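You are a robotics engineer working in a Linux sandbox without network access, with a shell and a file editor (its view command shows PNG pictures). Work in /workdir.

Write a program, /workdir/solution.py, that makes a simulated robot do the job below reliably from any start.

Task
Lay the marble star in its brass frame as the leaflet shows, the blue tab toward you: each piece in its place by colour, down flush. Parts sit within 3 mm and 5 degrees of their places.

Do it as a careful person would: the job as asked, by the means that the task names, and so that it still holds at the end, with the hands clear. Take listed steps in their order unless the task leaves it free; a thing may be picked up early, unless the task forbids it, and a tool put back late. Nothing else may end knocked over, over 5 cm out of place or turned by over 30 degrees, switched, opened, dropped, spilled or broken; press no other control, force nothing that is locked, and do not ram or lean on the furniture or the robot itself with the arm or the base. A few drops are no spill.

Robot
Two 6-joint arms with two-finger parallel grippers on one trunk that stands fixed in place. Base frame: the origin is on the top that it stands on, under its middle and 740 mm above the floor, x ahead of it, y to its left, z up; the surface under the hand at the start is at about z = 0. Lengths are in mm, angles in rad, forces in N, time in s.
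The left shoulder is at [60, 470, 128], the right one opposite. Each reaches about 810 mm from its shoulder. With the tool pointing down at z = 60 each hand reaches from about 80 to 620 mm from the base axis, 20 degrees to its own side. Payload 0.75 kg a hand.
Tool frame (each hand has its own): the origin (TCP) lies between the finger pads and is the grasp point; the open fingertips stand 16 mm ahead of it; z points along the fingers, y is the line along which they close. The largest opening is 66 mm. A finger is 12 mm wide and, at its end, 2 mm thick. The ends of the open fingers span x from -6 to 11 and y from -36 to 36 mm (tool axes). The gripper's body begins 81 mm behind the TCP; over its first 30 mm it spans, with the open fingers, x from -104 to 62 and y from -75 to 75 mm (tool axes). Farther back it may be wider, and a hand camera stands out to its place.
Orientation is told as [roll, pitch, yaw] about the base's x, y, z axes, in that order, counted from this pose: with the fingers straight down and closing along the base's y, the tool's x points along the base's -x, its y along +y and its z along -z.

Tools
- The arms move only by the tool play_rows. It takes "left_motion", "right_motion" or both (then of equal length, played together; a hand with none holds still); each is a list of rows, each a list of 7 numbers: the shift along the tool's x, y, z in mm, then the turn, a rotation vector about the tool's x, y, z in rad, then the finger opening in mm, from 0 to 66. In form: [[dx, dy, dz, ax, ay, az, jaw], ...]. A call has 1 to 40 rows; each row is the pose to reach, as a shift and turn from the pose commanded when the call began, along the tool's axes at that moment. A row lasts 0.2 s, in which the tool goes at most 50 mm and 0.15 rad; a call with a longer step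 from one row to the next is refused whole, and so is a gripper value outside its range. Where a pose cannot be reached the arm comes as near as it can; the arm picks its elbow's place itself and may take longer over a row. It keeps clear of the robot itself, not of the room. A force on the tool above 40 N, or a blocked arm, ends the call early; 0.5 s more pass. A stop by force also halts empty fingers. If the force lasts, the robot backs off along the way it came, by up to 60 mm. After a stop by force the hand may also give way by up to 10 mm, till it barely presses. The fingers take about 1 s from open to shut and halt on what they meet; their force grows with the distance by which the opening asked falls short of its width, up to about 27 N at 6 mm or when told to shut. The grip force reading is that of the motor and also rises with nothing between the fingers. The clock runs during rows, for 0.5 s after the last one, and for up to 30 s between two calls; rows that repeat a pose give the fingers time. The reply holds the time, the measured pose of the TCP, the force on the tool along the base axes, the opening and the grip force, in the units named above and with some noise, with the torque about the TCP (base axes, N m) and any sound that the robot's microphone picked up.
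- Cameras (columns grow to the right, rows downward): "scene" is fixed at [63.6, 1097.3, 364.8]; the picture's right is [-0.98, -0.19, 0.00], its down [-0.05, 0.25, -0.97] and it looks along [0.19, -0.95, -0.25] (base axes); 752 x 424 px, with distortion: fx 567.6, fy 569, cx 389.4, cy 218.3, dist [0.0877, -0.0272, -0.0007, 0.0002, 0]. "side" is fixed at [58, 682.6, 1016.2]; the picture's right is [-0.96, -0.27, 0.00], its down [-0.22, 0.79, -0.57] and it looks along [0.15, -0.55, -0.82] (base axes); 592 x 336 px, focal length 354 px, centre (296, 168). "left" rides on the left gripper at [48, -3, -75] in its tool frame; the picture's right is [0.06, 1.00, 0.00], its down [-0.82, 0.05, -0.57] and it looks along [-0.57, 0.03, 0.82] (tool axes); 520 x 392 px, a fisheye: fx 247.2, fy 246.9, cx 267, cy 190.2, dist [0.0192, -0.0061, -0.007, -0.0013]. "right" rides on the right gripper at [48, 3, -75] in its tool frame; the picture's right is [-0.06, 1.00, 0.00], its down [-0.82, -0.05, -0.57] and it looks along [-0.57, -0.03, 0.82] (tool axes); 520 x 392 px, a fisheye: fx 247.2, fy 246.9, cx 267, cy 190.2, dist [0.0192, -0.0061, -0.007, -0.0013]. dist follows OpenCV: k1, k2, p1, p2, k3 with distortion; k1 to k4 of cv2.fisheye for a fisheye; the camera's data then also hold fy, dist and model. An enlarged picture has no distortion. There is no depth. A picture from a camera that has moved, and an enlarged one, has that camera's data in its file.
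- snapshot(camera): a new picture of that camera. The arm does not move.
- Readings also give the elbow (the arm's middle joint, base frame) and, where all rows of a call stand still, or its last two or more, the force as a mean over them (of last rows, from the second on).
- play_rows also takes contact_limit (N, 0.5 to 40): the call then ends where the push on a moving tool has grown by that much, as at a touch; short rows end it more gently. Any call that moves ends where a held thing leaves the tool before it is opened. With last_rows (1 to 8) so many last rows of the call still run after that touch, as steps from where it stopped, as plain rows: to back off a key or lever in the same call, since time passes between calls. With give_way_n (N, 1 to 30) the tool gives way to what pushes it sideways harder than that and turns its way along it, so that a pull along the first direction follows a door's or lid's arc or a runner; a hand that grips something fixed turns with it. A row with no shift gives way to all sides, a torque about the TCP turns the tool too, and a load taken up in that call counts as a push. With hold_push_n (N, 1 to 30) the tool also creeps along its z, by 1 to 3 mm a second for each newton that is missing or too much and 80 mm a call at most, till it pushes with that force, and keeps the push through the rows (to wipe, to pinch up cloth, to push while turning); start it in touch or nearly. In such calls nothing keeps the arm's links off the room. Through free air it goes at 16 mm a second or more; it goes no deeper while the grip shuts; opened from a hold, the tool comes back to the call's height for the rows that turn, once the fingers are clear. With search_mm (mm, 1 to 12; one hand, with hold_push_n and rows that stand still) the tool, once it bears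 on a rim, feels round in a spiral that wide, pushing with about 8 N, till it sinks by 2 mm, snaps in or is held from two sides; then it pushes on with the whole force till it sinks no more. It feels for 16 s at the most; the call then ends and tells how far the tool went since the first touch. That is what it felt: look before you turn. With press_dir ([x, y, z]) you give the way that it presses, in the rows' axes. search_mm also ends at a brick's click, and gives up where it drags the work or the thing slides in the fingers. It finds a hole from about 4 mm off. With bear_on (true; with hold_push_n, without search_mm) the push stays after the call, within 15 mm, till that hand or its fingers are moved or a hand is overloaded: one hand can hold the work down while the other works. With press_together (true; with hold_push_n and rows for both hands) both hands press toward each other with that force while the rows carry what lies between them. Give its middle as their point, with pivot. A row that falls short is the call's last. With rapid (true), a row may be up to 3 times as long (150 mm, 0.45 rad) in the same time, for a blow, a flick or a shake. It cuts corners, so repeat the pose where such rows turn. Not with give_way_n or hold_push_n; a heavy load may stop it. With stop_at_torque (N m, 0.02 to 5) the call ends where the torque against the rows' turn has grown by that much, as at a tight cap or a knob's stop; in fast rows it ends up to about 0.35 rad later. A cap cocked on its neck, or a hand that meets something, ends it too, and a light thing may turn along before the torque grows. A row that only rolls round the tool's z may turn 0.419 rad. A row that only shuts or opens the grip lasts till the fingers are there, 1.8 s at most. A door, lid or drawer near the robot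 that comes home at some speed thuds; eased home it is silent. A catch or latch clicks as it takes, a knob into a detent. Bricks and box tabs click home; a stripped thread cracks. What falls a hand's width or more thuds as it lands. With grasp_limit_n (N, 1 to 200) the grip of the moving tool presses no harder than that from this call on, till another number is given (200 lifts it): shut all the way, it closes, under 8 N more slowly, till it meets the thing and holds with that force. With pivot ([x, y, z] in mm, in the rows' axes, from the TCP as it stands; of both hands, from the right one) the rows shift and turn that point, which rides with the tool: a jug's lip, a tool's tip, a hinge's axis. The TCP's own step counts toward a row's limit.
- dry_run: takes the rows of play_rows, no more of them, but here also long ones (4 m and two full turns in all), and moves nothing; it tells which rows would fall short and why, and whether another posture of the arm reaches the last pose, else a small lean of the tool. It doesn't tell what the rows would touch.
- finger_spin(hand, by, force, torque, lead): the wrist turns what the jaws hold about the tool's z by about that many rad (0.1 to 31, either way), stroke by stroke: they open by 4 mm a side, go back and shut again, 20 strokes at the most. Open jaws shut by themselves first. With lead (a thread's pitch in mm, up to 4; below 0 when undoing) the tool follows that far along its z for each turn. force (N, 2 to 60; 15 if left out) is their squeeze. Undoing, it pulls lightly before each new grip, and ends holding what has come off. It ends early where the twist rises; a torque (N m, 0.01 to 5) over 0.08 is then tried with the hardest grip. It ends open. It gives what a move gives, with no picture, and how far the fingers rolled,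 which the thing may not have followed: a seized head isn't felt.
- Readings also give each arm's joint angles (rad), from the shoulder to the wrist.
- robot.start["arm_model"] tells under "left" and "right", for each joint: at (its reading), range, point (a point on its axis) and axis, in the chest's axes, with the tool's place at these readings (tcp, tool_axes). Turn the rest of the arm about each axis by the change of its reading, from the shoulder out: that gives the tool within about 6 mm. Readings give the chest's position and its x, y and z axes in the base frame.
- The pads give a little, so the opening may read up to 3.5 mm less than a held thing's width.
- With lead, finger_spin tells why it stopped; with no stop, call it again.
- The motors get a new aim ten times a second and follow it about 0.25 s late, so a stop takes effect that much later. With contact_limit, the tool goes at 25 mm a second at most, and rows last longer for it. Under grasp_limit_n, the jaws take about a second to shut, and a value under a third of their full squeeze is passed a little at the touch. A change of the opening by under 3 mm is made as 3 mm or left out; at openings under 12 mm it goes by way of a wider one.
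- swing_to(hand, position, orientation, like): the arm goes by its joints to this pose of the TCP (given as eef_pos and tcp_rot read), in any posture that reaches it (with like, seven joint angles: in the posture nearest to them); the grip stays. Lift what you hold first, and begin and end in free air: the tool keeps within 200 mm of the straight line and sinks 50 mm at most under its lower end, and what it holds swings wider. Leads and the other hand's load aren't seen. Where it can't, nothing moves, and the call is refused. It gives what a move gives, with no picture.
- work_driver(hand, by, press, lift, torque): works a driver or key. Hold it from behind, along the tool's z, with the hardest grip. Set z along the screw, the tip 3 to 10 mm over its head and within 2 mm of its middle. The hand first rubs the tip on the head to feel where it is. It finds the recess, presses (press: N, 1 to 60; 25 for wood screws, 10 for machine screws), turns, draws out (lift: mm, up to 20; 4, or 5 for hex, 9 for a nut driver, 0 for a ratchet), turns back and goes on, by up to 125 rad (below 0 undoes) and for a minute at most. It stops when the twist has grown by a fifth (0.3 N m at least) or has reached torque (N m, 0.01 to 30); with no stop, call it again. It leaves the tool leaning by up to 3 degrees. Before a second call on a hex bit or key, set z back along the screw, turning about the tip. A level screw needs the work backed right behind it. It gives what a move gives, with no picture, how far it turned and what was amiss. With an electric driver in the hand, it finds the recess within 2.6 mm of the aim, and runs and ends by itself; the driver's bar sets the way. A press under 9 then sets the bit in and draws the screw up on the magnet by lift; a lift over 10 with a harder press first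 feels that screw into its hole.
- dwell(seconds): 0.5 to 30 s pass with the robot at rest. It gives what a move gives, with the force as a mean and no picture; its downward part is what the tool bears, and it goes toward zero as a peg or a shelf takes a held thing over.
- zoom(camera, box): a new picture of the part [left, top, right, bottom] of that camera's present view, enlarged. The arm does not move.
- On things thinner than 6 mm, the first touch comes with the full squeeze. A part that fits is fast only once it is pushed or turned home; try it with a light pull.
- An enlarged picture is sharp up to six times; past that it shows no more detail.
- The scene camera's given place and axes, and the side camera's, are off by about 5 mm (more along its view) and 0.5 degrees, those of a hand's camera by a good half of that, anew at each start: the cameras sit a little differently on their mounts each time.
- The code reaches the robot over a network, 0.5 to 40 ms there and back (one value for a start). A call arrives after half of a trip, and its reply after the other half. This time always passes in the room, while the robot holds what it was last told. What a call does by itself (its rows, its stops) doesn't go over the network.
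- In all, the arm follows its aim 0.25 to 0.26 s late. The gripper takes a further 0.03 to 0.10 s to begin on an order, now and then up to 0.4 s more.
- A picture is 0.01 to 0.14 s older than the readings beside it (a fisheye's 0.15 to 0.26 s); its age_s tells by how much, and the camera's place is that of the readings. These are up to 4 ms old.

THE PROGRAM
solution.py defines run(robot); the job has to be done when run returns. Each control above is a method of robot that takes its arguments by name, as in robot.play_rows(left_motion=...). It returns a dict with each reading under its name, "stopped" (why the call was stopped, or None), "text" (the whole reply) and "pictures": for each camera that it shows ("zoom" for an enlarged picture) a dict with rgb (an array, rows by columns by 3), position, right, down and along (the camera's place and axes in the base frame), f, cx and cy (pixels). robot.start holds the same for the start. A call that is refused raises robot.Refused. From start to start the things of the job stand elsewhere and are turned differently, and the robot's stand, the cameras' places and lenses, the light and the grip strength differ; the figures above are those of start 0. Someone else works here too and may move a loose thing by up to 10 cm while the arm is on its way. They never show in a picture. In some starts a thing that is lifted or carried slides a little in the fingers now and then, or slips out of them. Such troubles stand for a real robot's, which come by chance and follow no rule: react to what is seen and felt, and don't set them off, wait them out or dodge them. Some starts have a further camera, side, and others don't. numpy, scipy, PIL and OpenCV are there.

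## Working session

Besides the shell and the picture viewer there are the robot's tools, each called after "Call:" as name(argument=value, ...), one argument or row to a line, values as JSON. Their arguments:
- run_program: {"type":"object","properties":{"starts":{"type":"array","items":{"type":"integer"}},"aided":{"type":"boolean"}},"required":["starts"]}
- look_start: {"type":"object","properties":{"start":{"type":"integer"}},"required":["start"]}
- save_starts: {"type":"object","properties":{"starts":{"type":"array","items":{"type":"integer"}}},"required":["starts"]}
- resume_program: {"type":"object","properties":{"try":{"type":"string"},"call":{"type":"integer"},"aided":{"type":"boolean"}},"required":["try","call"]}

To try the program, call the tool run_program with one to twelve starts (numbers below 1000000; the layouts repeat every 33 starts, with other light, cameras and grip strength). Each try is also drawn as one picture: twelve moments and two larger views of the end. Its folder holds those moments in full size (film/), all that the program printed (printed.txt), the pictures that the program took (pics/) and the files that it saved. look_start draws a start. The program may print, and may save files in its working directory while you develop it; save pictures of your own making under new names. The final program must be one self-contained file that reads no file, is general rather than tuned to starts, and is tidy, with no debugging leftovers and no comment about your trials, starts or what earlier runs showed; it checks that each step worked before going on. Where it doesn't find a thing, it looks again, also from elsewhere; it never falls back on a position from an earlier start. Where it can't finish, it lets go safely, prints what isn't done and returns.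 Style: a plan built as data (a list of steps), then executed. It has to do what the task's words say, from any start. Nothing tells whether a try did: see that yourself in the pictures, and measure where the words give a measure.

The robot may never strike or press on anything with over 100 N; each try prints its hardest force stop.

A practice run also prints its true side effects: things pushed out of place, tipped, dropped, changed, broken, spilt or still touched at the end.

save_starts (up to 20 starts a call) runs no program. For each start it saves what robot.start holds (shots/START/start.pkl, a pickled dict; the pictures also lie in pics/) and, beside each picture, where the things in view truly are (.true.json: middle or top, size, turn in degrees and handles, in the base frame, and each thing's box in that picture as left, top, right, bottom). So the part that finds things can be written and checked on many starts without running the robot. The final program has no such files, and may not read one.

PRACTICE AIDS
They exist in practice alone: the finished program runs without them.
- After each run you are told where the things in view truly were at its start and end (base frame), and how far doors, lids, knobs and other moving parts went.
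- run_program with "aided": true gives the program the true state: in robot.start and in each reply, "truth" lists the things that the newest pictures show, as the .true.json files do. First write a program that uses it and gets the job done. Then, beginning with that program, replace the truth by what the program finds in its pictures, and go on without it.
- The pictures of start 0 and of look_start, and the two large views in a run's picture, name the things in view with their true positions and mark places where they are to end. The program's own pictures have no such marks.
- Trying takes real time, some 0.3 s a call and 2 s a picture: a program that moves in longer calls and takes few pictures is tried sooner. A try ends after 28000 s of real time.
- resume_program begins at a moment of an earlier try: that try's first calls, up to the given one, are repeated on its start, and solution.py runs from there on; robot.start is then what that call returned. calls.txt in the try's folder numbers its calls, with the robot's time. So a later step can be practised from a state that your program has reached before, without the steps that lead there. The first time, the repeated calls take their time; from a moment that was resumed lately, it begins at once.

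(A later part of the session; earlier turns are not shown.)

```bash
cd /workdir && cat src/1_geometry* src/2_vision*
```

```text
"""Lay the marble star in its brass frame as the leaflet shows.

The hand cameras find the frame, the leaflet and the pieces, and calibrate the arms against the frame.
The leaflet gives the plan, a list of steps; each step picks a piece, steers it into its pocket by eye
and checks that it lies flush. Lengths are in mm, angles in rad; poses are 4 x 4 matrices.
"""
from contextlib import suppress
from dataclasses import dataclass
from itertools import chain, combinations, product

import cv2
import numpy as np
from scipy.ndimage import gaussian_filter
from scipy.optimize import least_squares
from scipy.spatial.transform import Rotation

# ---------------------------------------------------------------- geometry

DOWN = np.diag([-1.0, 1.0, -1.0])      # tool axes with the fingers straight down
UP = np.array([0.0, 0.0, 1.0])


def pose(R=np.eye(3), p=(0, 0, 0)):
    T = np.eye(4)
    T[:3, :3], T[:3, 3] = R, p
    return T


def inverse(T):
    return pose(T[:3, :3].T, -T[:3, :3].T @ T[:3, 3])


def apply(T, X):
    return np.asarray(X) @ T[:3, :3].T + T[:3, 3]


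def turn(w):
    return Rotation.from_rotvec(w).as_matrix()


def screw(x):
    """The pose given by a shift x[:3] and a rotation vector x[3:]."""
    return pose(turn(x[3:]), x[:3])


def unscrew(T):
    return np.r_[T[:3, 3], Rotation.from_matrix(T[:3, :3]).as_rotvec()]


def flat(x, y, z, yaw=0.0):
    return pose(turn(UP * yaw), (x, y, z))


def raised(T, dz):
    return flat(0, 0, dz) @ T


def yaw_of(T):
    return np.arctan2(T[1, 0], T[0, 0])


def tilt_of(T):
    return np.arccos(min(1.0, abs(T[2, 2])))


def alike(A, B):
    way = unscrew(inverse(A) @ B)
    return np.linalg.norm(way[:3]) < 8 and np.linalg.norm(way[3:]) < 0.15


def wrap(angle, period=2 * np.pi):
    return (angle + period / 2) % period - period / 2


def unit(v):
    return v / (np.linalg.norm(v, axis=-1, keepdims=True) + 1e-12)


def at_height(xy, z):
    return np.concatenate([xy, np.full(np.shape(xy)[:-1] + (1,), float(z))], -1)


def normals(polygon):
    """Outward normals of the sides of an anticlockwise convex polygon."""
    d = unit(np.roll(polygon, -1, 0) - polygon)
    return np.stack([d[:, 1], -d[:, 0]], 1)


def inset(polygon, margin):
    n = normals(polygon)
    m = np.roll(n, 1, 0)
    return polygon - margin * (n + m) / (1 + (n * m).sum(1, keepdims=True))


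def depth_in(polygon, X):
    """How far points lie inside a convex polygon; below zero outside."""
    n = normals(polygon)
    return ((polygon * n).sum(1) - np.asarray(X)[..., :2] @ n.T).min(-1)


def rhombus(side, angle):
    a, b = side * np.cos(angle / 2), side * np.sin(angle / 2)
    return np.array([[a, 0], [0, b], [-a, 0], [0, -b]])


# ---------------------------------------------------------------- the things of the job

SIDE = 52.0             # side of every cell of the frame, between the middles of its strips
THICK = 18.0            # thickness of a piece
BEVEL = 0.6
STRIP_HALF = 1.0
STRIP_TOP = -4.0        # below the flush level, which is the frame's z = 0
FLUSH_Z = 30.0          # flush level above the table
FRAME_RADIUS = 142.0


@dataclass(eq=False)
class Shape:
    """A piece's outline about the middle of its top face."""
    name: str
    cell: np.ndarray
    period: float

    def __post_init__(self):
        self.outline = inset(self.cell, 1.5)
        self.width = 2 * float(depth_in(self.outline, np.zeros(2)))
        self.rim = at_height(np.linspace(self.outline, np.roll(self.outline, 1, 0), 6).reshape(-1, 2), 0)
        rings = ((BEVEL, 0), (0, -BEVEL), (0, BEVEL - THICK), (BEVEL, -THICK))
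        self.corners = np.concatenate([at_height(inset(self.outline, margin), z) for margin, z in rings])


DIAMOND = Shape("diamond", rhombus(SIDE, np.pi / 4), np.pi)
SQUARE = Shape("square", rhombus(SIDE, np.pi / 2), np.pi / 2)
SHAPES = {"green": DIAMOND, "black": DIAMOND, "yellow": SQUARE, "red": SQUARE}


@dataclass(eq=False)
class Cell:
    """A cell of the frame; the frame's x points away from the blue tab."""
    shape: Shape
    radius: float
    bearing: float
    twist: float = 0.0

    def __post_init__(self):
        self.pose = flat(0, 0, 0, self.bearing) @ flat(self.radius, 0, 0, self.twist)
        self.polygon = apply(self.pose, at_height(self.shape.cell, 0))[:, :2]


EIGHTH = np.pi / 4
OCTAGON = np.array([[np.cos(angle), np.sin(angle)] for angle in (np.arange(8) + 0.5) * EIGHTH])
POCKETS = ([Cell(DIAMOND, SIDE * np.cos(EIGHTH / 2), (k + 0.5) * EIGHTH) for k in range(8)]
           + [Cell(SQUARE, SIDE * (1 + np.sqrt(0.5)), k * EIGHTH) for k in range(8)])
BORDER = [Cell(DIAMOND, SIDE * (2 * np.cos(EIGHTH / 2) + np.sin(EIGHTH / 2)), (k + 0.5) * EIGHTH, np.pi / 2)
          for k in range(8)]


# ---------------------------------------------------------------- pictures and edge fitting

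TIP_Z = 16.0            # fingertips ahead of the TCP
PAD_X = 3.0             # middle of the fingertips along the tool's x
OPEN = 66.0
WOOD = np.array([190.0, 155.0, 110.0])      # the table's colour once the white is balanced


class View:
    """A picture of a hand's fisheye camera, with the place from which it is believed to be taken."""

    def __init__(self, picture, camera, gains):
        self.picture, self.camera, self.gains = picture, camera, gains
        self.rgb = (picture["rgb"] * gains).astype(np.float32)
        self.focal = np.array([picture["f"], picture.get("fy", picture["f"])])
        self.centre = np.array([picture["cx"], picture["cy"]]) - 0.5
        self.hidden = np.ones(self.rgb.shape[:2], np.uint8)
        self.hidden[2:-2, 2:-2] = 0
        v, u = np.indices(self.hidden.shape)
        self.hidden[np.hypot(u - self.centre[0], v - self.centre[1]) > 1.03 * self.focal[0]] = 1

    def pixels(self, X):
        x, y, z = np.moveaxis(apply(inverse(self.camera), X), -1, 0)
        r = np.hypot(x, y) + 1e-9
        angle = np.minimum(np.arctan2(r, z), 1.5)
        bent = angle * np.polyval([*self.picture["dist"][::-1], 1.0], angle ** 2)
        return np.stack([x, y], -1) * (bent / r)[..., None] * self.focal + self.centre

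    def colours(self, uv):
        return sample(self.rgb, uv)

    def shows(self, uv):
        return sample(self.hidden, uv, cv2.INTER_NEAREST, 1) == 0

    def mask(self, corners, grow=0):
        """The pixels covered by the convex body with these corners."""
        mixed = corners[:, None] + (corners[None] - corners[:, None]) * np.array([0.25, 0.5])[:, None, None, None]
        hull = cv2.convexHull(self.pixels(mixed.reshape(-1, 3)).astype(np.float32))
        mask = cv2.fillConvexPoly(np.zeros_like(self.hidden), np.round(hull * 8).astype(np.int32), 1, shift=3)
        if grow:
            disc = cv2.getStructuringElement(cv2.MORPH_ELLIPSE, (2 * abs(grow) + 1,) * 2)
            mask = cv2.dilate(mask, disc) if grow > 0 else cv2.erode(mask, disc)
        return mask

    def hide_fingers(self, tool, gap):
        for side in (1, -1):
            y = gap / 2
            blade = [[9, y, 16], [-2, y, 16], [9, y + 1, 16], [-17, y, -75], [20, y + 14, -28], [-17, y + 30, -75]]
            knuckle = [[17, y + 10, -20], [24, y + 36, -30], [24, 130, -50], [-17, 130, -75], [-17, y + 10, -75]]
            for part in (blade, knuckle):
                self.hidden |= self.mask(apply(tool, np.array(part) * [1, side, 1]), 3)
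        self.hidden[int(0.89 * len(self.hidden)):] = 1


def sample(image, uv, method=cv2.INTER_LINEAR, outside=0):
    """The image's values at an array of pixel positions."""
    grid = np.asarray(uv, np.float32).reshape(-1, 2)
    padded = np.zeros((len(grid) // 1024 + 1, 1024, 2), np.float32)
    padded.reshape(-1, 2)[:len(grid)] = grid
    values = cv2.remap(image, padded, None, method, borderValue=outside)
    return values.reshape(-1, *image.shape[2:])[:len(grid)].reshape(np.shape(uv)[:-1] + image.shape[2:])


@dataclass
class Edges:
    """Points on a model's visible edges, in the model's axes."""
    points: np.ndarray
    along: np.ndarray
    outward: np.ndarray
    kind: np.ndarray

    def __getitem__(self, keep):
        return Edges(self.points[keep], self.along[keep], self.outward[keep], self.kind[keep])

    def moved(self, T):
        return Edges(apply(T, self.points), self.along @ T[:3, :3].T, self.outward @ T[:3, :3].T, self.kind)

    @staticmethod
    def line(a, b, outward, kind, count, margin):
        points = a + (b - a) * np.linspace(margin, 1 - margin, count)[:, None]
        return Edges(points, np.tile(unit(b - a), (count, 1)), np.tile(outward, (count, 1)), np.full(count, kind))

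    @staticmethod
    def join(parts):
        return Edges(*(np.concatenate(column) for column in zip(*(vars(part).values() for part in parts))))


@dataclass
class Fit:
    pose: np.ndarray
    support: float = 0.0        # share of the visible edge points that lie on edges of the picture
    count: int = 0              # number of those points
    merit: float = -np.inf      # how closely they lie there, less the strain against the prior


def match_edges(view, T, edges, radius, feature):
    """Search across each edge point for the sharpest drop of feature(colour profiles, kinds)."""
    world = apply(T, edges.points)
    uv = view.pixels(world)
    along = unit(view.pixels(world + 0.1 * edges.along @ T[:3, :3].T) - uv)
    across = along[:, ::-1] * [1, -1]
    across *= np.sign(((view.pixels(world + 0.1 * edges.outward @ T[:3, :3].T) - uv) * across).sum(1))[:, None]
    offsets = np.arange(-radius - 1.5, radius + 1.6, 0.5)
    lines = uv[:, None] + offsets[:, None] * across[:, None]
    profiles = np.mean([view.colours(lines + k * along[:, None]) for k in (-1.5, 0, 1.5)], 0)
    values = feature(profiles, edges.kind)
    drop, offsets = values[:, :-4] - values[:, 4:], offsets[2:-2]
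    before, here, after = drop[:, :-2], drop[:, 1:-1], drop[:, 2:]
    usable = view.shows(lines[:, 3:-3])
    score = here * ((here >= before) & (here >= after) & usable) * np.exp(-0.5 * (offsets[1:-1] / radius) ** 2)
    rows, best = np.arange(len(uv)), score.argmax(1)
    a, b, c = before[rows, best], here[rows, best], after[rows, best]
    shift = offsets[best + 1] + 0.25 * (a - c) / np.minimum(a - 2 * b + c, -1e-6)
    visible = view.shows(uv)
    return uv + across * np.clip(shift, -radius, radius)[:, None], across, visible, visible & (score[rows, best] > 5)


def fit_pose(view, T, model, feature, radii, prior, sigmas):
    """Move pose T till the edges model(T) lie on the picture's, held near the prior pose by the sigmas.

    Blur shifts each kind of edge by a fraction of a pixel; these shifts are fitted along with the pose.
    """
    fit = Fit(T)
    for radius in radii:
        edges = model(T)
        found, across, visible, matched = match_edges(view, T, edges, radius, feature)
        if matched.sum() < 8:
            return Fit(T)
        edges, found, across = edges[matched], found[matched], across[matched]
        kinds = (edges.kind[:, None] == np.unique(edges.kind)).astype(float)
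        stiffness = np.r_[1 / np.asarray(sigmas, float), np.full(kinds.shape[1], 1 / 0.3)] ** 2
        blur = np.zeros(kinds.shape[1])

        def miss(T):
            return ((view.pixels(apply(T, edges.points)) - found) * across).sum(1) + kinds @ blur

        for _ in range(4):
            r = miss(T)
            J = np.c_[np.stack([(miss(T @ screw(d)) - r) / 1e-4 for d in 1e-4 * np.eye(6)], 1), kinds]
            weight = 1 / (1 + (r / (0.25 * radius)) ** 2) / (0.4 * radius) ** 2
            H = J.T @ (J * weight[:, None])
            gradient = J.T @ (r * weight) + stiffness * np.r_[unscrew(inverse(prior) @ T), blur]
            change = -np.linalg.solve(H + np.diag(stiffness), gradient)
            T, blur = T @ screw(change[:6]), blur + change[6:]
        count = int((abs(miss(T)) < 0.9).sum())
        strain = stiffness @ np.r_[unscrew(inverse(prior) @ T), blur] ** 2
        fit = Fit(T, count / visible.sum(), count, np.exp(-0.5 * (miss(T) / 0.4) ** 2).sum() - 0.5 * strain)
    return fit


def darkness(profiles, kinds):
    return -profiles.mean(-1)


def fit_fingers(view, tool, gap):
    """The tool's pose as the outlines of its fingertips show it."""
    parts = []
    for side in (1, -1):
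        near, far, root, back = np.array([[8.7, 0, 16], [-1.8, 0, 16], [-9.4, 0, -30], [17.3, 10.6, -20]])
        for a, b, outward, count in ((near, far, [0, -1, 0], 6), (far, root, [-0.3, -1, 0], 16),
                                     (near, back, [1, 0, 0], 16)):
            a, b = ((v + [0, gap / 2, 0]) * [1, side, 1] for v in (a, b))
            parts.append(Edges.line(a, b, np.array(outward) * [1.0, side, 1], 0, count, 1 / count))
    lens = inverse(tool) @ view.camera
    edges = Edges.join(parts).moved(inverse(lens))
    fit = fit_pose(view, view.camera, lambda T: edges, darkness, (14, 10, 6, 4, 2, 2), view.camera,
                   [2, 2, 4, 0.005, 0.005, 0.005])
    fit.pose = fit.pose @ inverse(lens)
    return fit


# ---------------------------------------------------------------- seeing the frame

# Mixes of red, green and blue that are higher inside an edge than outside, by the kind of edge.
EDGE_KINDS = {"strip top": (1, 0, -1), "strip foot": (1, 0, -1), "white": (0, 0, 1),
              "green": (-1.3, 1, 0.5), "black": (-1, -0.3, 0.7), "red": (0.7, -1.5, 0.8), "yellow": (0.6, 0.6, -0.5)}
KIND = {name: number for number, name in enumerate(EDGE_KINDS)}


def frame_feature(profiles, kinds):
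    return (profiles * np.array(list(EDGE_KINDS.values()))[kinds][:, None]).sum(-1)


def frame_edges(eye, laid, count=9):
    """The frame's edges that show from the point eye; laid maps the filled pockets to their colours."""
    solids = [(inset(cell.polygon, 0.9), "white") for cell in BORDER]
    solids += [(inset(cell.polygon, 1.7), colour) for cell, colour in laid.items()]

    def sight_line(X, z):
        return X + (eye - X) * ((z - X[:, 2:]) / (eye[2] - X[:, 2:]))

    walls, tops = [], []
    for cell in POCKETS:
        if cell in laid:
            continue
        hole = inset(cell.polygon, STRIP_HALF)
        for a, b, n in zip(hole, np.roll(hole, -1, 0), at_height(normals(hole), 0)):
            slope = (eye[:2] - a) @ n[:2] / eye[2]
            if 0 < slope < 1.1:
                z, other, kind = STRIP_TOP - 0.3, -THICK, "strip top"
            elif slope < -0.3:
                z, other, kind = -THICK + 0.1, STRIP_TOP, "strip foot"
            else:
                continue
            line = Edges.line(at_height(a, z), at_height(b, z), -n, KIND[kind], count, 0.1)
            walls.append(line[depth_in(hole, sight_line(line.points, other) - 2 * n) > 1.5])
    if walls:
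        walls = Edges.join(walls)
        above = sight_line(walls.points, 0)
        tops.append(walls[np.max([depth_in(solid, above) for solid, _ in solids], 0) < -0.7])
    for solid, colour in solids:
        for a, b, n in zip(solid, np.roll(solid, -1, 0), at_height(normals(solid), 0)):
            if (eye[:2] - a) @ n[:2] < 0.1 * eye[2]:
                tops.append(Edges.line(at_height(a, 0), at_height(b, 0), n, KIND[colour],
                                       count if colour == "white" else count // 2, 0.15))
    return Edges.join(tops)


def fit_frame(view, guess, laid, radii=(6, 4, 2, 2), sigmas=(4, 4, 3, 0.02, 0.02, 0.02)):
    def model(T):
        return frame_edges((inverse(T) @ view.camera)[:3, 3], laid)

    return fit_pose(view, guess, model, frame_feature, radii, guess, sigmas)


class TopView:
    """A picture laid out on the level z, on a grid of the table."""
    STEP = 2.0

    def __init__(self, view, z, low=(-60, -680), high=(780, 680)):
        eye = view.camera[:3, 3]
        reach = 1.5 * (eye[2] - z)
        axes = [np.arange(max(a, middle - reach), min(b, middle + reach), self.STEP)
                for a, b, middle in zip(low, high, eye)]
        self.points = at_height(np.stack(np.meshgrid(*axes, indexing="ij"), -1), z)
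        uv = view.pixels(self.points)
        self.rgb = view.colours(uv)
        self.seen = view.shows(uv) & (np.linalg.norm((self.points - eye)[..., :2], axis=-1) < reach)

    @classmethod
    def stencil(cls, polygons, yaw, reach):
        """The cells of a square patch of the grid that lie in the polygons, turned about its middle."""
        axis = np.arange(-int(reach / cls.STEP), int(reach / cls.STEP) + 1) * cls.STEP
        grid = np.stack(np.meshgrid(axis, axis, indexing="ij"), -1) @ turn(UP * yaw)[:2, :2]
        return np.any([depth_in(polygon, grid) > 0 for polygon in polygons], 0).astype(np.float32)

    @staticmethod
    def mean(values, stencil):
        return cv2.filter2D(values.astype(np.float32), -1, stencil / stencil.sum(), borderType=cv2.BORDER_CONSTANT)


def find_frame(view, laid):
    """Look for the ring of white marble round the pockets anywhere on the table; the blue tab gives its turn."""
    top = TopView(view, FLUSH_Z)
    blue = top.rgb[..., 2] / np.median(top.rgb[top.seen][:, 2])
    light = np.clip(blue - 1, -0.5, 0.6) * top.seen
    border = [cell.polygon for cell in BORDER]
    rest = [cell.polygon for cell in POCKETS]
    best = []
    for yaw in np.linspace(-EIGHTH / 2, EIGHTH / 2, 10, endpoint=False):
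        score = top.mean(light, top.stencil(border, yaw, 150)) - top.mean(light, top.stencil(rest, yaw, 150))
        best.append((score.max(), flat(*top.points.reshape(-1, 3)[score.argmax()], yaw)))
    guess = max(best, key=lambda entry: entry[0])[1]
    tab = at_height(np.stack(np.meshgrid(np.linspace(-152, -138, 5), np.linspace(-18, 18, 9)), -1), -15)

    def blueness(T):
        uv = view.pixels(apply(T, tab))
        return np.mean(view.shows(uv) & (view.colours(uv) @ [-1.3, 0, 1] > 0))

    def turned(T):
        return max((T @ flat(0, 0, 0, k * EIGHTH) for k in range(8)), key=blueness)

    fit = fit_frame(view, turned(guess), laid, (8, 6, 5, 4, 3, 2, 2), (15, 15, 15, 0.08, 0.08, 0.08))
    frame = turned(fit.pose)
    return frame if fit.support > 0.6 and fit.count > 120 and blueness(frame) > 0.15 else None


def white_balance(views):
    """Gains that bring the bare table in these views to its usual colour."""
    tops = [TopView(view, 0, (100, -520), (600, 520)) for view in views]
    return views[0].gains * WOOD / np.median(np.concatenate([top.rgb[top.seen] for top in tops]), 0)
```

```bash
cd /workdir && cat src/3_pieces* src/4_arm*
```

```text
# ---------------------------------------------------------------- seeing the pieces


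TOP_EDGE, FOOT_EDGE = -BEVEL, BEVEL - THICK


def outline_edges(shape, eye, levels=(TOP_EDGE, FOOT_EDGE)):
    """A piece's edges as seen from the point eye; levels picks the edges of the sides that face it."""
    parts = []
    for a, b, n in zip(shape.outline, np.roll(shape.outline, -1, 0), normals(shape.outline)):
        breadth = THICK * ((eye[:2] - a) @ n) / (eye @ eye)      # the angle under which the side shows
        for z in [TOP_EDGE] if breadth < 0 else [-THICK / 2] if breadth < 0.008 else levels:
            parts.append(Edges.line(at_height(a, z), at_height(b, z), at_height(n, 0), 0, 20, 0.07))
    return Edges.join(parts)


def colour_bins(rgb):
    r, g, b = np.moveaxis(np.log(np.maximum(rgb, 0) + 20), -1, 0)
    features = np.stack([(r + g + b - 9) / 8.5, (r - g + 0.9) / 2.0, (g - b + 0.5) / 2.0], -1)
    return np.clip(features * 32, 0, 31).astype(int)


def likeness(view, inside, outside):
    """A function that tells how much a colour belongs to the pixels inside rather than outside, 0 to 100."""
    def histogram(mask):
        counts = np.zeros((32, 32, 32))
        np.add.at(counts, tuple(colour_bins(view.rgb[(mask > 0) & (view.hidden == 0)]).T), 1)
        return gaussian_filter(counts, (1.5, 0.6, 0.6)) / max(1, counts.sum())

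    own, other = histogram(inside), histogram(outside)
    table = 100 * own / (own + other + 2e-4)
    return lambda rgb: table[tuple(np.moveaxis(colour_bins(rgb), -1, 0))]


def contrast(profiles, kinds):
    half = profiles.shape[1] // 2
    way = unit(profiles[:, :half - 2].mean(1) - profiles[:, half + 3:].mean(1))
    return (profiles * way[:, None]).sum(-1)


def fit_piece(view, shape, guess, sigmas, slack=4.0, axes=None, levels=(TOP_EDGE, FOOT_EDGE)):
    """Fit a piece, starting up to slack mm off: first by its colour, then by its sharp edges.

    A polished side shows the piece's colour or mirrors the surroundings, so both cases are tried.
    The sigmas hold along the given axes, or else along the piece's own.
    """
    axes = guess if axes is None else axes
    piece = inverse(axes) @ guess
    scale = view.focal[0] / np.linalg.norm(view.camera[:3, 3] - guess[:3, 3])

    def model(*levels):
        return lambda T: outline_edges(shape, (inverse(T @ piece) @ view.camera)[:3, 3], levels).moved(piece)

    def attempt(level):
        T = axes
        for reach in (max(4, round(slack * scale)), 3):
            body, rim = apply(T @ piece, shape.corners), reach // 2 + 1
            like = likeness(view, view.mask(apply(T, model(level)(T).points[::3]), -min(rim, round(7 * scale))),
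                            view.mask(body, 2 * reach + 4) - view.mask(body, rim))
            T = fit_pose(view, T, model(level), lambda profiles, kinds: like(profiles),
                         (reach, reach, 0.6 * reach + 1), axes, sigmas).pose
        return fit_pose(view, T, model(*levels), contrast, (2, 1.5), axes, sigmas)

    fit = max(attempt(TOP_EDGE), attempt(FOOT_EDGE), key=lambda fit: fit.merit)
    fit.pose = fit.pose @ piece
    return fit


def fit_held(view, shape, pads, seated, last):
    """Fit the top of a piece that can only slide and dip between the finger pads, and is likeliest to sit as before.

    seated is its proper pose in the axes of the pads, last the pose in which it is expected.
    """
    def slide(T):
        return unscrew(inverse(pads) @ T @ inverse(seated)) * [1, 0, 1, 0, 1, 0]

    def fit_from(dx, dz, dip):
        axes = pads @ screw(slide(last) + [dx, 0, dz, 0, dip, 0])
        fit = fit_piece(view, shape, axes @ seated, [1, 0.3, 1.5, 0.008, 0.015, 0.008], 4, axes, (TOP_EDGE,))
        fit.merit -= np.linalg.norm((slide(fit.pose) - slide(last)) * [3, 0, 1, 0, 60, 0])
        return fit

    fits = [fit_from(0, 0, 0)]
    if fits[0].support < 0.8:
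        fits += [fit_from(*x) for x in product((-3, 0, 3), (-2, 4), (-0.3, -0.15, 0, 0.15, 0.3))]
    return max(fits, key=lambda fit: fit.merit)


def colour_tests(rgb):
    """For each colour of marble, where it shows."""
    r, g, b = np.moveaxis(rgb, -1, 0)
    green = (g - r > 0.08 * g + 4) & (g > b + 3)
    return {"green": green,
            "black": (b > 0.76 * r) & (b < 1.3 * r + 12) & (g < 145) & ~green,
            "yellow": (g - b > 0.2 * g + 33) & (r > g - 5) & (r - g < 1.1 * (g - b)),
            "red": (r - g > 0.22 * r + 5) & (g - b < 0.5 * (r - g))}


@dataclass(eq=False)
class Piece:
    colour: str
    pose: np.ndarray
    merit: float = 0.0
    tries: int = 0          # to take it up where it has fallen

    @property
    def shape(self):
        return SHAPES[self.colour]

    @property
    def place(self):
        return apply(self.pose, [0, 0, -THICK / 2])

    @property
    def corners(self):
        return apply(self.pose, self.shape.corners)

    def distance(self, X):
        """At most how far the points are from the piece; below zero inside it."""
        local = apply(inverse(self.pose), X)
        return np.maximum(-depth_in(self.shape.outline, local), abs(local[..., 2] + THICK / 2) - THICK / 2)


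def match_shape(top, shape, matching, known, least):
    """Level poses at which the shape covers the matching cells of a top view, the best first."""
    inside, outside = np.where(matching, 1, -1) * known, matching * known
    yaws = np.arange(0, shape.period, np.pi / 16)
    scores = []
    for yaw in yaws:
        ring = top.stencil([inset(shape.outline, -13)], yaw, 70) - top.stencil([inset(shape.outline, -5)], yaw, 70)
        scores.append(top.mean(inside, top.stencil([shape.outline], yaw, 50)) - top.mean(outside, ring))
    score, found = np.max(scores, 0), []
    while score.max() > least:
        cell = np.unravel_index(score.argmax(), score.shape)
        found.append(flat(*top.points[cell], yaws[np.argmax([layer[cell] for layer in scores])]))
        score[np.linalg.norm(top.points - top.points[cell], axis=-1) < 32] = -1
    return found


def coverage(view, piece):
    """The share of the piece's top that shows its colour."""
    spots = np.concatenate([np.linspace(0.15, 0.85, 5)[:, None] * corner for k in np.linspace(0, 1, 4, endpoint=False)
                            for corner in (1 - k) * piece.shape.outline + k * np.roll(piece.shape.outline, 1, 0)])
    uv = view.pixels(apply(piece.pose, at_height(spots, 0)))
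    return float(np.mean(colour_tests(view.colours(uv))[piece.colour] & view.shows(uv)))


def on_wood(view, piece):
    """Whether it is mostly the table that shows round the piece."""
    ring = inset(piece.shape.outline, -16)
    uv = view.pixels(apply(piece.pose, at_height(np.linspace(ring, np.roll(ring, 1, 0), 10), -THICK / 2)))
    r, g, b = view.colours(uv)[view.shows(uv)].T
    return np.sum((r - b > 0.22 * r) & (g - b > 0.7 * (r - g))) > 0.55 * len(r)


def in_plain_view(view, piece):
    sight = view.camera[:3, 3] - piece.place
    return unit(sight)[2] > 0.75 and bool(view.shows(view.pixels(apply(piece.pose, 1.3 * piece.shape.corners))).all())


def stands_out(view, piece):
    """Whether the piece's outline holds another colour than its surroundings, even if glare has paled it."""
    inside, outside = view.mask(piece.corners, -2), view.mask(piece.corners, 12) - view.mask(piece.corners, 4)
    inside, outside = (view.rgb[(mask > 0) & (view.hidden == 0)] for mask in (inside, outside))
    if min(len(inside), len(outside)) < 50:
        return False
    return np.mean(np.linalg.norm(unit(inside) - unit(np.median(outside, 0)), axis=1) > 0.05) > 0.5


def find_pieces(view, bare):
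    """The pieces that lie flat on the table; bare(points) tells where nothing else stands."""
    top = TopView(view, THICK - 4)
    known, pieces = top.seen & bare(top.points), []
    for colour, matching in colour_tests(top.rgb).items():
        for guess in match_shape(top, SHAPES[colour], matching, known, 0.45):
            fit = fit_piece(view, SHAPES[colour], raised(guess, 4), [6, 6, 2, 0.01, 0.01, 0.15], 8)
            piece = Piece(colour, fit.pose, fit.merit)
            if fit.support > 0.6 and fit.count > 40 and coverage(view, piece) > 0.55 and on_wood(view, piece):
                pieces.append(piece)
    return pieces


def surface(shape, count=200):
    """Points strewn evenly over a piece's faces, about its middle, each with its area along the outward normal."""
    top, foot = at_height(shape.outline, THICK / 2), at_height(shape.outline, -THICK / 2)
    faces = [(top[0], top[1], top[3]), (foot[0], foot[3], foot[1])]
    faces += [(foot[k - 1], foot[k], top[k - 1]) for k in range(4)]
    points, areas = [], []
    for corner, a, b in faces:
        area = np.cross(a - corner, b - corner)
        k = np.arange(int(count * np.linalg.norm(area) / 8000))[:, None]
        points.append(corner + (k + 0.5) / len(k) * (a - corner) + (0.5 + 0.618 * k) % 1 * (b - corner))
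        areas.append(np.tile(area / len(k), (len(k), 1)))
    return np.concatenate(points), np.concatenate(areas)


def locate(shape, traces, near, ground):
    """The pose, however tilted, in which a piece near that point best covers its traces; and how well it does.

    Each trace is a view with an image that is 1 where the piece shows, -1 where it does not and 0 where in doubt.
    ground(points) gives the height of what lies under each point, and that below which it is out of sight.
    Upright faces may mirror other colours, and a piece that lies low is likelier than one on tiptoe.
    """
    points, areas = surface(shape)
    random, corner = np.random.default_rng(0), near[:2] - 120
    heights = np.stack(ground(at_height(np.mgrid[:240, :240].T + corner, 0)), -1).astype(np.float32)

    def rate(R, middle):
        X, A = points @ R.transpose(0, 2, 1) + middle[:, None], areas @ R.transpose(0, 2, 1)
        floor, rim = np.moveaxis(sample(heights, X[..., :2] - corner, cv2.INTER_NEAREST), -1, 0)
        trust, cover = np.clip(2 * unit(A)[..., 2] - 0.4, 0.25, 1), 0
        for view, trace in traces:
            size = np.maximum(0, (A * unit(view.camera[:3, 3] - X)).sum(-1)) * (X[..., 2] > rim)
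            shows = sample(trace, view.pixels(X))
            cover += (size * np.where(shows > 0, 0.5 + 0.5 * trust, trust) * shows).sum(1) / len(traces)
        gap = (X[..., 2] - floor).min(1)
        return cover - 80 * np.maximum(0, abs(gap) - 1) - 12 * middle[:, 2], cover / (SIDE * shape.width)

    angles = random.uniform(0, 2 * np.pi, (4000, 3))
    angles[:, 1] = random.choice([0, 0.3, 0.6, 1, np.pi / 2], 4000)
    R, middle = Rotation.from_euler("zyz", angles).as_matrix(), random.normal([*near[:2], 28], [22, 22, 11], (40000, 3))
    inside = sum(sample(gaussian_filter(trace, 8), view.pixels(middle)) for view, trace in traces)
    middle = middle[np.argsort(-inside)[:4000]]
    best = np.argsort(-rate(R, middle)[0])[:60]
    for spread in np.geomspace(1, 0.08, 24):
        steps = random.normal(0, spread, (len(best), 12, 6)) * np.linspace(0, 1, 12)[:, None]
        R = turn(0.35 * steps[..., 3:].reshape(-1, 3)) @ np.repeat(R[best], 12, 0)
        middle = (middle[best, None] + 6 * steps[..., :3]).reshape(-1, 3)
        score, cover = rate(R, middle)
        best_of_each = score.reshape(-1, 12).argmax(1) + 12 * np.arange(len(best))
        best = best_of_each if spread > 0.3 else np.argsort(-score)[:30]
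    R, middle = R[best[0]], middle[best[0]]
    upright = R if R[2, 2] > 0 else R * [1, -1, -1]
    return pose(upright, middle + THICK / 2 * upright[:, 2]), cover[best[0]]


# ---------------------------------------------------------------- reading the leaflet

SHEET = np.array([[-210.0, 0], [210, 0], [210, 297], [-210, 297]])      # x to the right, y up the sheet
SHEET_LEAN = 0.5
DRAWINGS = np.array([[-150, 192], [-25, 75], [126, 68.5]])      # the three dark ones; the last is from above
DRAWING_SCALE = 0.362
STEP_ICONS = np.array([[-14, 254], [85, 255], [185, 255], [-115, 124]])


def sheet_pose(x, y, yaw):
    return flat(x, y, 5, yaw) @ pose(turn([0, SHEET_LEAN, 0]) @ [[0, 0, -1], [-1, 0, 0], [0, 1, 0]])


def find_leaflet(view, frame):
    """The pose of the leaflet that stands behind the frame: a white sheet with dark drawings."""
    ring = np.stack([np.cos(np.arange(8) * EIGHTH), np.sin(np.arange(8) * EIGHTH)], 1)
    ink = (DRAWINGS[:, None] + 25 * ring).reshape(-1, 2)
    paper = (DRAWINGS[1:, None] + 66 * ring[[0, 1, 3, 4, 5, 7]]).reshape(-1, 2)
    along = np.linspace(-190, 190, 12)
    foot, table = (np.stack([along, np.full(12, v)], 1) for v in (8, -14))
    shifts = at_height(np.stack(np.meshgrid(np.arange(120, 300, 6), np.arange(-150, 150, 8)), -1).reshape(-1, 2), 0)
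    best = []
    for yaw in np.linspace(-0.3, 0.3, 13):
        T = sheet_pose(*frame[:2, 3], yaw)
        score = sum(sign * view.colours(view.pixels(apply(T, at_height(spots, 0)) + shifts[:, None]))[..., 2].mean(1)
                    for spots, sign in ((paper, 1), (ink, -1), (foot, 0.5), (table, -0.5)))
        best.append((score.max(), flat(*shifts[score.argmax()]) @ T))
    guess = max(best, key=lambda entry: entry[0])[1]
    edges = Edges.join([Edges.line(*at_height(np.array([a, b, n]), 0), 0, 40, 0.02)
                        for a, b, n in zip(SHEET, np.roll(SHEET, -1, 0), normals(SHEET))])
    fit = fit_pose(view, guess, lambda T: edges, lambda profiles, kinds: profiles[..., 2], (10, 8, 6, 4, 2, 2), guess,
                   [10, 10, 10, 0.02, 0.04, 0.02])
    return fit.pose if fit.support > 0.6 and fit.count > 50 else None


def read_leaflet(view, sheet):
    """The colours in the order of the leaflet's steps and the colour of each pocket, or None if unreadable."""
    def colour_at(spot):
        uv = view.pixels(apply(sheet, at_height(spot + np.mgrid[-2:3, -2:3].reshape(2, -1).T, 0)))
        shares = {colour: np.mean(shows & view.shows(uv)) for colour, shows in colour_tests(view.colours(uv)).items()}
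        return max(shares, key=shares.get) if max(shares.values()) > 0.5 else None

    pattern = {cell: colour_at(DRAWINGS[2] + DRAWING_SCALE * cell.pose[1::-1, 3] * [-1, 1]) for cell in POCKETS}
    order = [colour_at(spot) for spot in STEP_ICONS]
    unread = [colour for colour in SHAPES if colour not in order]
    if len(unread) == 1:
        order = [colour or unread[0] for colour in order]
    complete = all([c for cell, c in pattern.items() if cell.shape is shape].count(colour) == 4
                   for colour, shape in SHAPES.items())
    return (order, pattern) if complete and set(order) == set(SHAPES) else None


# ---------------------------------------------------------------- the arms

JOINTS = [0, 1, 3, 4, 5, 6]             # the readings hold a seventh joint that does not move
FRICTION = np.array([4.0, 15.0, 8.0, 6.0, 7.0, 5.0]) * 1e-3     # half the dead band of each joint
SAG = np.array([0.0, 2.2, 2.0, 2.0, 2.0, 0.0]) * 1e-3           # rad per N m of gravity
MAX_REACH = 597.0                       # shoulder to wrist, with the elbow still a little bent


class Chain:
    """An arm's kinematics, from the robot's own model of it."""

    def __init__(self, start, hand):
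        model, chest = start["arm_model"][hand], np.array(start["chest position"])
        self.home = np.array(model["at"])[JOINTS]
        self.limits = np.array(model["range"])[JOINTS]
        self.pivots = np.array(model["point"])[JOINTS] + chest
        self.axes = unit(np.array(model["axis"])[JOINTS])
        self.tool = pose(Rotation.from_matrix(np.array(model["tool_axes"]).T).as_matrix(), model["tcp"] + chest)
        self.shoulder = self.pivots[1]
        self.wrist = apply(inverse(self.tool), self.pivots[4])

    def links(self, q):
        """The tool's pose, and each joint's axis and pivot."""
        T, axes, pivots = np.eye(4), np.empty((6, 3)), np.empty((6, 3))
        for j, R in enumerate(turn(self.axes * (q - self.home)[:, None])):
            axes[j], pivots[j] = T[:3, :3] @ self.axes[j], apply(T, self.pivots[j])
            T = T @ pose(R, self.pivots[j] - R @ self.pivots[j])
        return T @ self.tool, axes, pivots

    def forward(self, q):
        return self.links(q)[0]

    def linearised(self, q, goal):
        """The tool's Jacobian and its way to the goal."""
        T, axes, pivots = self.links(q)
        way = np.r_[goal[:3, 3] - T[:3, 3], unscrew(goal @ inverse(T))[3:]]
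        return np.r_[np.cross(axes, T[:3, 3] - pivots).T, axes.T], way

    def solve(self, goal, q):
        for _ in range(40):
            change = np.linalg.lstsq(*self.linearised(q, goal), rcond=None)[0]
            q = q + change * min(1.0, 0.25 / (abs(change).max() + 1e-12))
            if abs(change).max() < 1e-5:
                return q
        return None

    def posture(self, goal):
        """Elbow-up joint angles for a tool that points downward, or None if it is out of reach."""
        out = apply(goal, self.wrist) - self.shoulder
        if not 135 < np.linalg.norm(out) < MAX_REACH + 4:
            return None
        bearing = np.arctan2(out[1], out[0])
        bend = 2 * np.arccos(np.linalg.norm(out) / 606)
        lift = np.pi / 2 - np.arctan2(out[2], np.hypot(*out[:2])) - bend / 2 - 0.197
        roll = wrap(yaw_of(goal @ pose(DOWN)) - bearing)
        return self.solve(goal, np.array([bearing * self.axes[0, 2], lift, bend + 0.197, 0,
                                          np.pi - lift - bend - 0.197, roll * np.sign(self.axes[5, 2])]))

    def allows(self, q, margin=0.06):
        return q is not None and bool(np.all((q > self.limits[:, 0] + margin) & (q < self.limits[:, 1] - margin)))

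    def gravity(self, q, load=0.0):
        """The torque of gravity about each joint in N m, with a load in kg."""
        T, axes, pivots = self.links(q)
        torque = np.zeros(6)
        for mass, centre, carriers in ((0.8, (pivots[1] + pivots[2]) / 2, 2), (0.9, pivots[3], 4),
                                       (0.9, apply(T, [0, 0, -120]), 6), (load, T[:3, 3], 6)):
            torque[:carriers] -= 9.81e-3 * mass * np.cross(axes, centre - pivots)[:carriers, 2]
        return torque


class Mishap(Exception):
    """Something did not go as meant; the step can be tried again."""


class Arm:
    """One arm. Its poses are those of the real tool: the readings, corrected by the calibration."""

    def __init__(self, robot, hand):
        self.robot, self.hand = robot, hand
        self.side = 1 if hand == "left" else -1
        self.chain = Chain(robot.start, hand)
        self.reply = robot.start
        self.stand, self.offsets = np.eye(4), np.zeros(6)
        self.drift = np.zeros(6)
        self.gains = np.ones(3)
        self.load = 0.0
        self.jaw = OPEN
        self.mount = self.finger_mount = inverse(self.read_pose()) @ picture_pose(robot.start["pictures"][hand])
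        self.command = None
        self.q = self.read_joints()

    def read(self, name):
        return np.array(self.reply[f"{self.hand}_{name}"])

    def read_pose(self):
        return pose(Rotation.from_euler("xyz", self.read("tcp_rot")).as_matrix() @ DOWN, self.read("eef_pos"))

    def read_joints(self):
        """The joint angles that best agree with both their coarse readings and the tool's finer one."""
        q = self.read("joint angles")[JOINTS]
        J, way = self.chain.linearised(q, self.read_pose())
        weight = np.array([10, 10, 10, 1500, 1500, 1500])
        return q + np.linalg.lstsq(np.r_[J * weight[:, None], 1500 * np.eye(6)], np.r_[way * weight, np.zeros(6)],
                                   rcond=None)[0]

    @property
    def gap(self):
        return float(self.read("finger_gap"))

    @property
    def tool(self):
        return self.tool_at(self.q)

    def tool_at(self, q):
        return self.stand @ self.chain.forward(q + self.offsets)

    def joints_for(self, tool):
        q = self.chain.posture(inverse(self.stand) @ tool)
        return None if q is None else q - self.offsets

    def reach_for(self, tool):
        return np.linalg.norm(apply(inverse(self.stand) @ tool, self.chain.wrist) - self.chain.shoulder)

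    def reaches(self, tool):
        return self.reach_for(tool) < MAX_REACH and self.chain.allows(self.joints_for(tool))

    def within_reach(self, tool):
        """The pose, drawn toward the shoulder as far as need be."""
        inward = flat(*(4 * unit((self.chain.shoulder - tool[:3, 3]) * [1, 1, 0])))
        for _ in range(150):
            if self.reach_for(tool) < MAX_REACH - 2:
                break
            tool = inward @ tool
        return tool

    def aim_for(self, q, push=0.0):
        """The command that brings the joints to q and bears down with the push, apart from friction."""
        return q - SAG * self.chain.gravity(q, self.load - push / 9.81) - self.drift

    def shoot(self):
        return Shot(self, self.robot.snapshot(camera=self.hand)["pictures"][self.hand], self.q, self.gap)

    def look(self):
        return self.shoot().view()

    def learn_camera(self, shots):
        """Find how the camera sits on the hand from the fingers in its pictures, and balance its colours."""
        errors = []
        for shot in shots:
            tool = self.tool_at(shot.q)
            fingers = fit_fingers(View(shot.picture, tool @ self.mount, self.gains), tool, shot.gap).pose
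            errors.append(unscrew(inverse(fingers @ self.mount) @ tool @ self.mount))
        self.mount = self.finger_mount = self.mount @ screw(np.median(errors, 0))
        self.gains = white_balance([shot.view() for shot in shots])

    def note(self, reply):
        self.reply = reply
        self.q = self.read_joints()

    def take_command(self, lift=0.0):
        """Give the arm a known command, near where it stands."""
        aim = self.chain.forward(self.aim_for(self.q))
        for self.command in (raised(aim, lift), raised(aim, 40), aim):
            angles = Rotation.from_matrix(self.command[:3, :3] @ DOWN).as_euler("xyz")
            with suppress(self.robot.Refused):
                self.note(self.robot.swing_to(hand=self.hand, position=self.command[:3, 3].tolist(),
                                              orientation=angles.tolist(), like=self.read("joint angles").tolist()))
                return

    def play(self, aims, **options):
        """Command the joint angles one after the other, a row each."""
        poses = []
        for q in aims:
            last = poses[-1] if poses else self.command
            way = unscrew(inverse(last) @ self.chain.forward(q))
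            parts = int(max(np.linalg.norm(way[:3]) / 48, np.linalg.norm(way[3:]) / 0.145)) + 1
            poses += [last @ screw(way * (k + 1) / parts) for k in range(parts)]
        while poses:
            rows = []
            for T in poses[:40]:
                row = unscrew(inverse(self.command) @ T)
                if np.linalg.norm(row[3:]) > 2.5:
                    break
                rows.append([*row.tolist(), float(self.jaw)])
            self.note(self.robot.play_rows(**{self.hand + "_motion": rows}, **options))
            self.command, poses = poses[len(rows) - 1], poses[len(rows):]
            if self.reply["stopped"] or "out of reach" in self.reply["text"]:
                reason = self.reply["stopped"] or "the arm cannot get there"
                self.take_command(lift=8)
                raise Mishap(reason)

    def bearing(self, point):
        return np.arctan2(*(point - self.chain.shoulder)[1::-1])

    def line(self, start, goal, stride=30.0):
        """Tool poses along the straight way to the goal, with the wrist rolling evenly inside its range."""
        def split(T):
            axis = np.cross(-UP, T[:3, 2])
            lean = unit(axis) * tilt_of(T)
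            return np.r_[T[:3, 3], lean, wrap(yaw_of(turn(-lean) @ T[:3, :3] @ DOWN) - self.bearing(T[:3, 3]))]

        a, b = split(start), split(goal)
        count = max(1, int(np.ceil(np.linalg.norm(b[:3] - a[:3]) / stride)))
        while True:
            way = [pose(turn(x[3:6]) @ turn(UP * (self.bearing(x[:3]) + x[6])) @ DOWN, x[:3])
                   for x in np.linspace(a, b, count + 1)]
            if max(np.linalg.norm(unscrew(inverse(A) @ B)[3:]) for A, B in zip(way, way[1:])) < 0.11:
                return way[1:]
            count += 1 + count // 4

    def move(self, *tools, stride=30.0, push=0.0):
        """Go through the poses in straight lines, leading each joint by its friction."""
        way = [self.tool]
        for tool in tools:
            way += self.line(way[-1], tool, stride)
        q, lead, aims = self.q, np.zeros(6), []
        for tool in way[1:]:
            last, q = q, self.joints_for(tool)
            if q is None:
                q = last
            lead = np.clip(lead + 2 * (q - last), -0.8 * FRICTION, 0.8 * FRICTION)
            aims.append(self.aim_for(q, push) + lead)
        self.play(aims + aims[-1:])

    def settle(self, tool, rows=24, free=True):
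        """Come to rest at a pose close by: a dying tremble of the command cancels the joints' friction."""
        q = self.joints_for(tool)
        if q is None:
            raise Mishap("the arm cannot get there")
        start, aim = self.aim_for(self.q), self.aim_for(q)
        k = np.arange(rows)[:, None]
        tremble = FRICTION * (1.35 - 0.95 * k / rows) * (-1.0) ** (k // 2)
        self.play([*(start + (aim - start) * np.minimum(1, (k + 1) / (0.4 * rows)) + tremble), aim, aim])
        if free:
            self.drift += 0.3 * np.clip(self.q - q, -0.006, 0.006)

    def home_in(self, tool):
        """Settle at the pose, and again if the readings show the tool off it."""
        for tolerance in (1, 1.3, 2.5):
            self.settle(tool, 16)
            if np.linalg.norm((self.tool - tool)[:3, 3] / [3, 3, 1.6]) < tolerance:
                return
        raise Mishap("the hand does not get to its place")

    def grip(self, jaw):
        self.jaw = jaw
        self.play([self.chain.solve(self.command, self.q)] * 2)


def picture_pose(picture):
    axes = np.array([picture["right"], picture["down"], picture["along"]]).T
    return pose(Rotation.from_matrix(axes).as_matrix(), picture["position"])


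@dataclass
class Shot:
    """A picture from a hand, with the arm's joint angles and finger gap."""
    arm: Arm
    picture: dict
    q: np.ndarray
    gap: float

    def view(self):
        tool = self.arm.tool_at(self.q)
        view = View(self.picture, tool @ self.arm.mount, self.arm.gains)
        view.hide_fingers(tool, self.gap)
        return view


@dataclass
class Sighting:
    """The frame as a hand's camera saw it."""
    arm: Arm
    q: np.ndarray
    seen: np.ndarray        # the frame's pose in the camera's axes


def calibrate(sightings):
    """Fit each arm's joint offsets, camera mount and stand so that all sightings show one level frame; return it."""
    arms = list(dict.fromkeys(s.arm for s in sightings))
    first = sightings[0].arm.tool_at(sightings[0].q) @ sightings[0].arm.mount @ sightings[0].seen
    spread = np.repeat([0.015, 0.04, 0.4, 0.004, 3.0, 0.01], 3)

    def unpack(x):
        frame = flat(first[0, 3] + 10 * x[0], first[1, 3] + 10 * x[1], FLUSH_Z, yaw_of(first) + 0.01 * x[2])
        errors = {}
        for arm, v in zip(arms, x[3:].reshape(len(arms), -1) * spread):
            shoulder = flat(*arm.chain.shoulder)
            errors[arm] = v[:6], arm.finger_mount @ screw(v[6:12]), shoulder @ screw(v[12:]) @ inverse(shoulder)
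        return frame, errors

    def misfit(x):
        frame, errors = unpack(x)
        misses = [x[3:]]
        for s in sightings:
            offsets, mount, stand = errors[s.arm]
            tool = stand @ s.arm.chain.forward(s.q + offsets)
            misses.append(unscrew(inverse(tool) @ frame @ inverse(mount @ s.seen)) / np.repeat([0.35, 0.002], 3))
        return np.concatenate(misses)

    x = least_squares(misfit, np.zeros(3 + len(spread) * len(arms)), method="lm").x
    x = least_squares(misfit, x, loss="soft_l1", f_scale=2, max_nfev=10).x
    frame, errors = unpack(x)
    for arm in arms:
        arm.offsets, arm.mount, arm.stand = errors[arm]
    return frame
```

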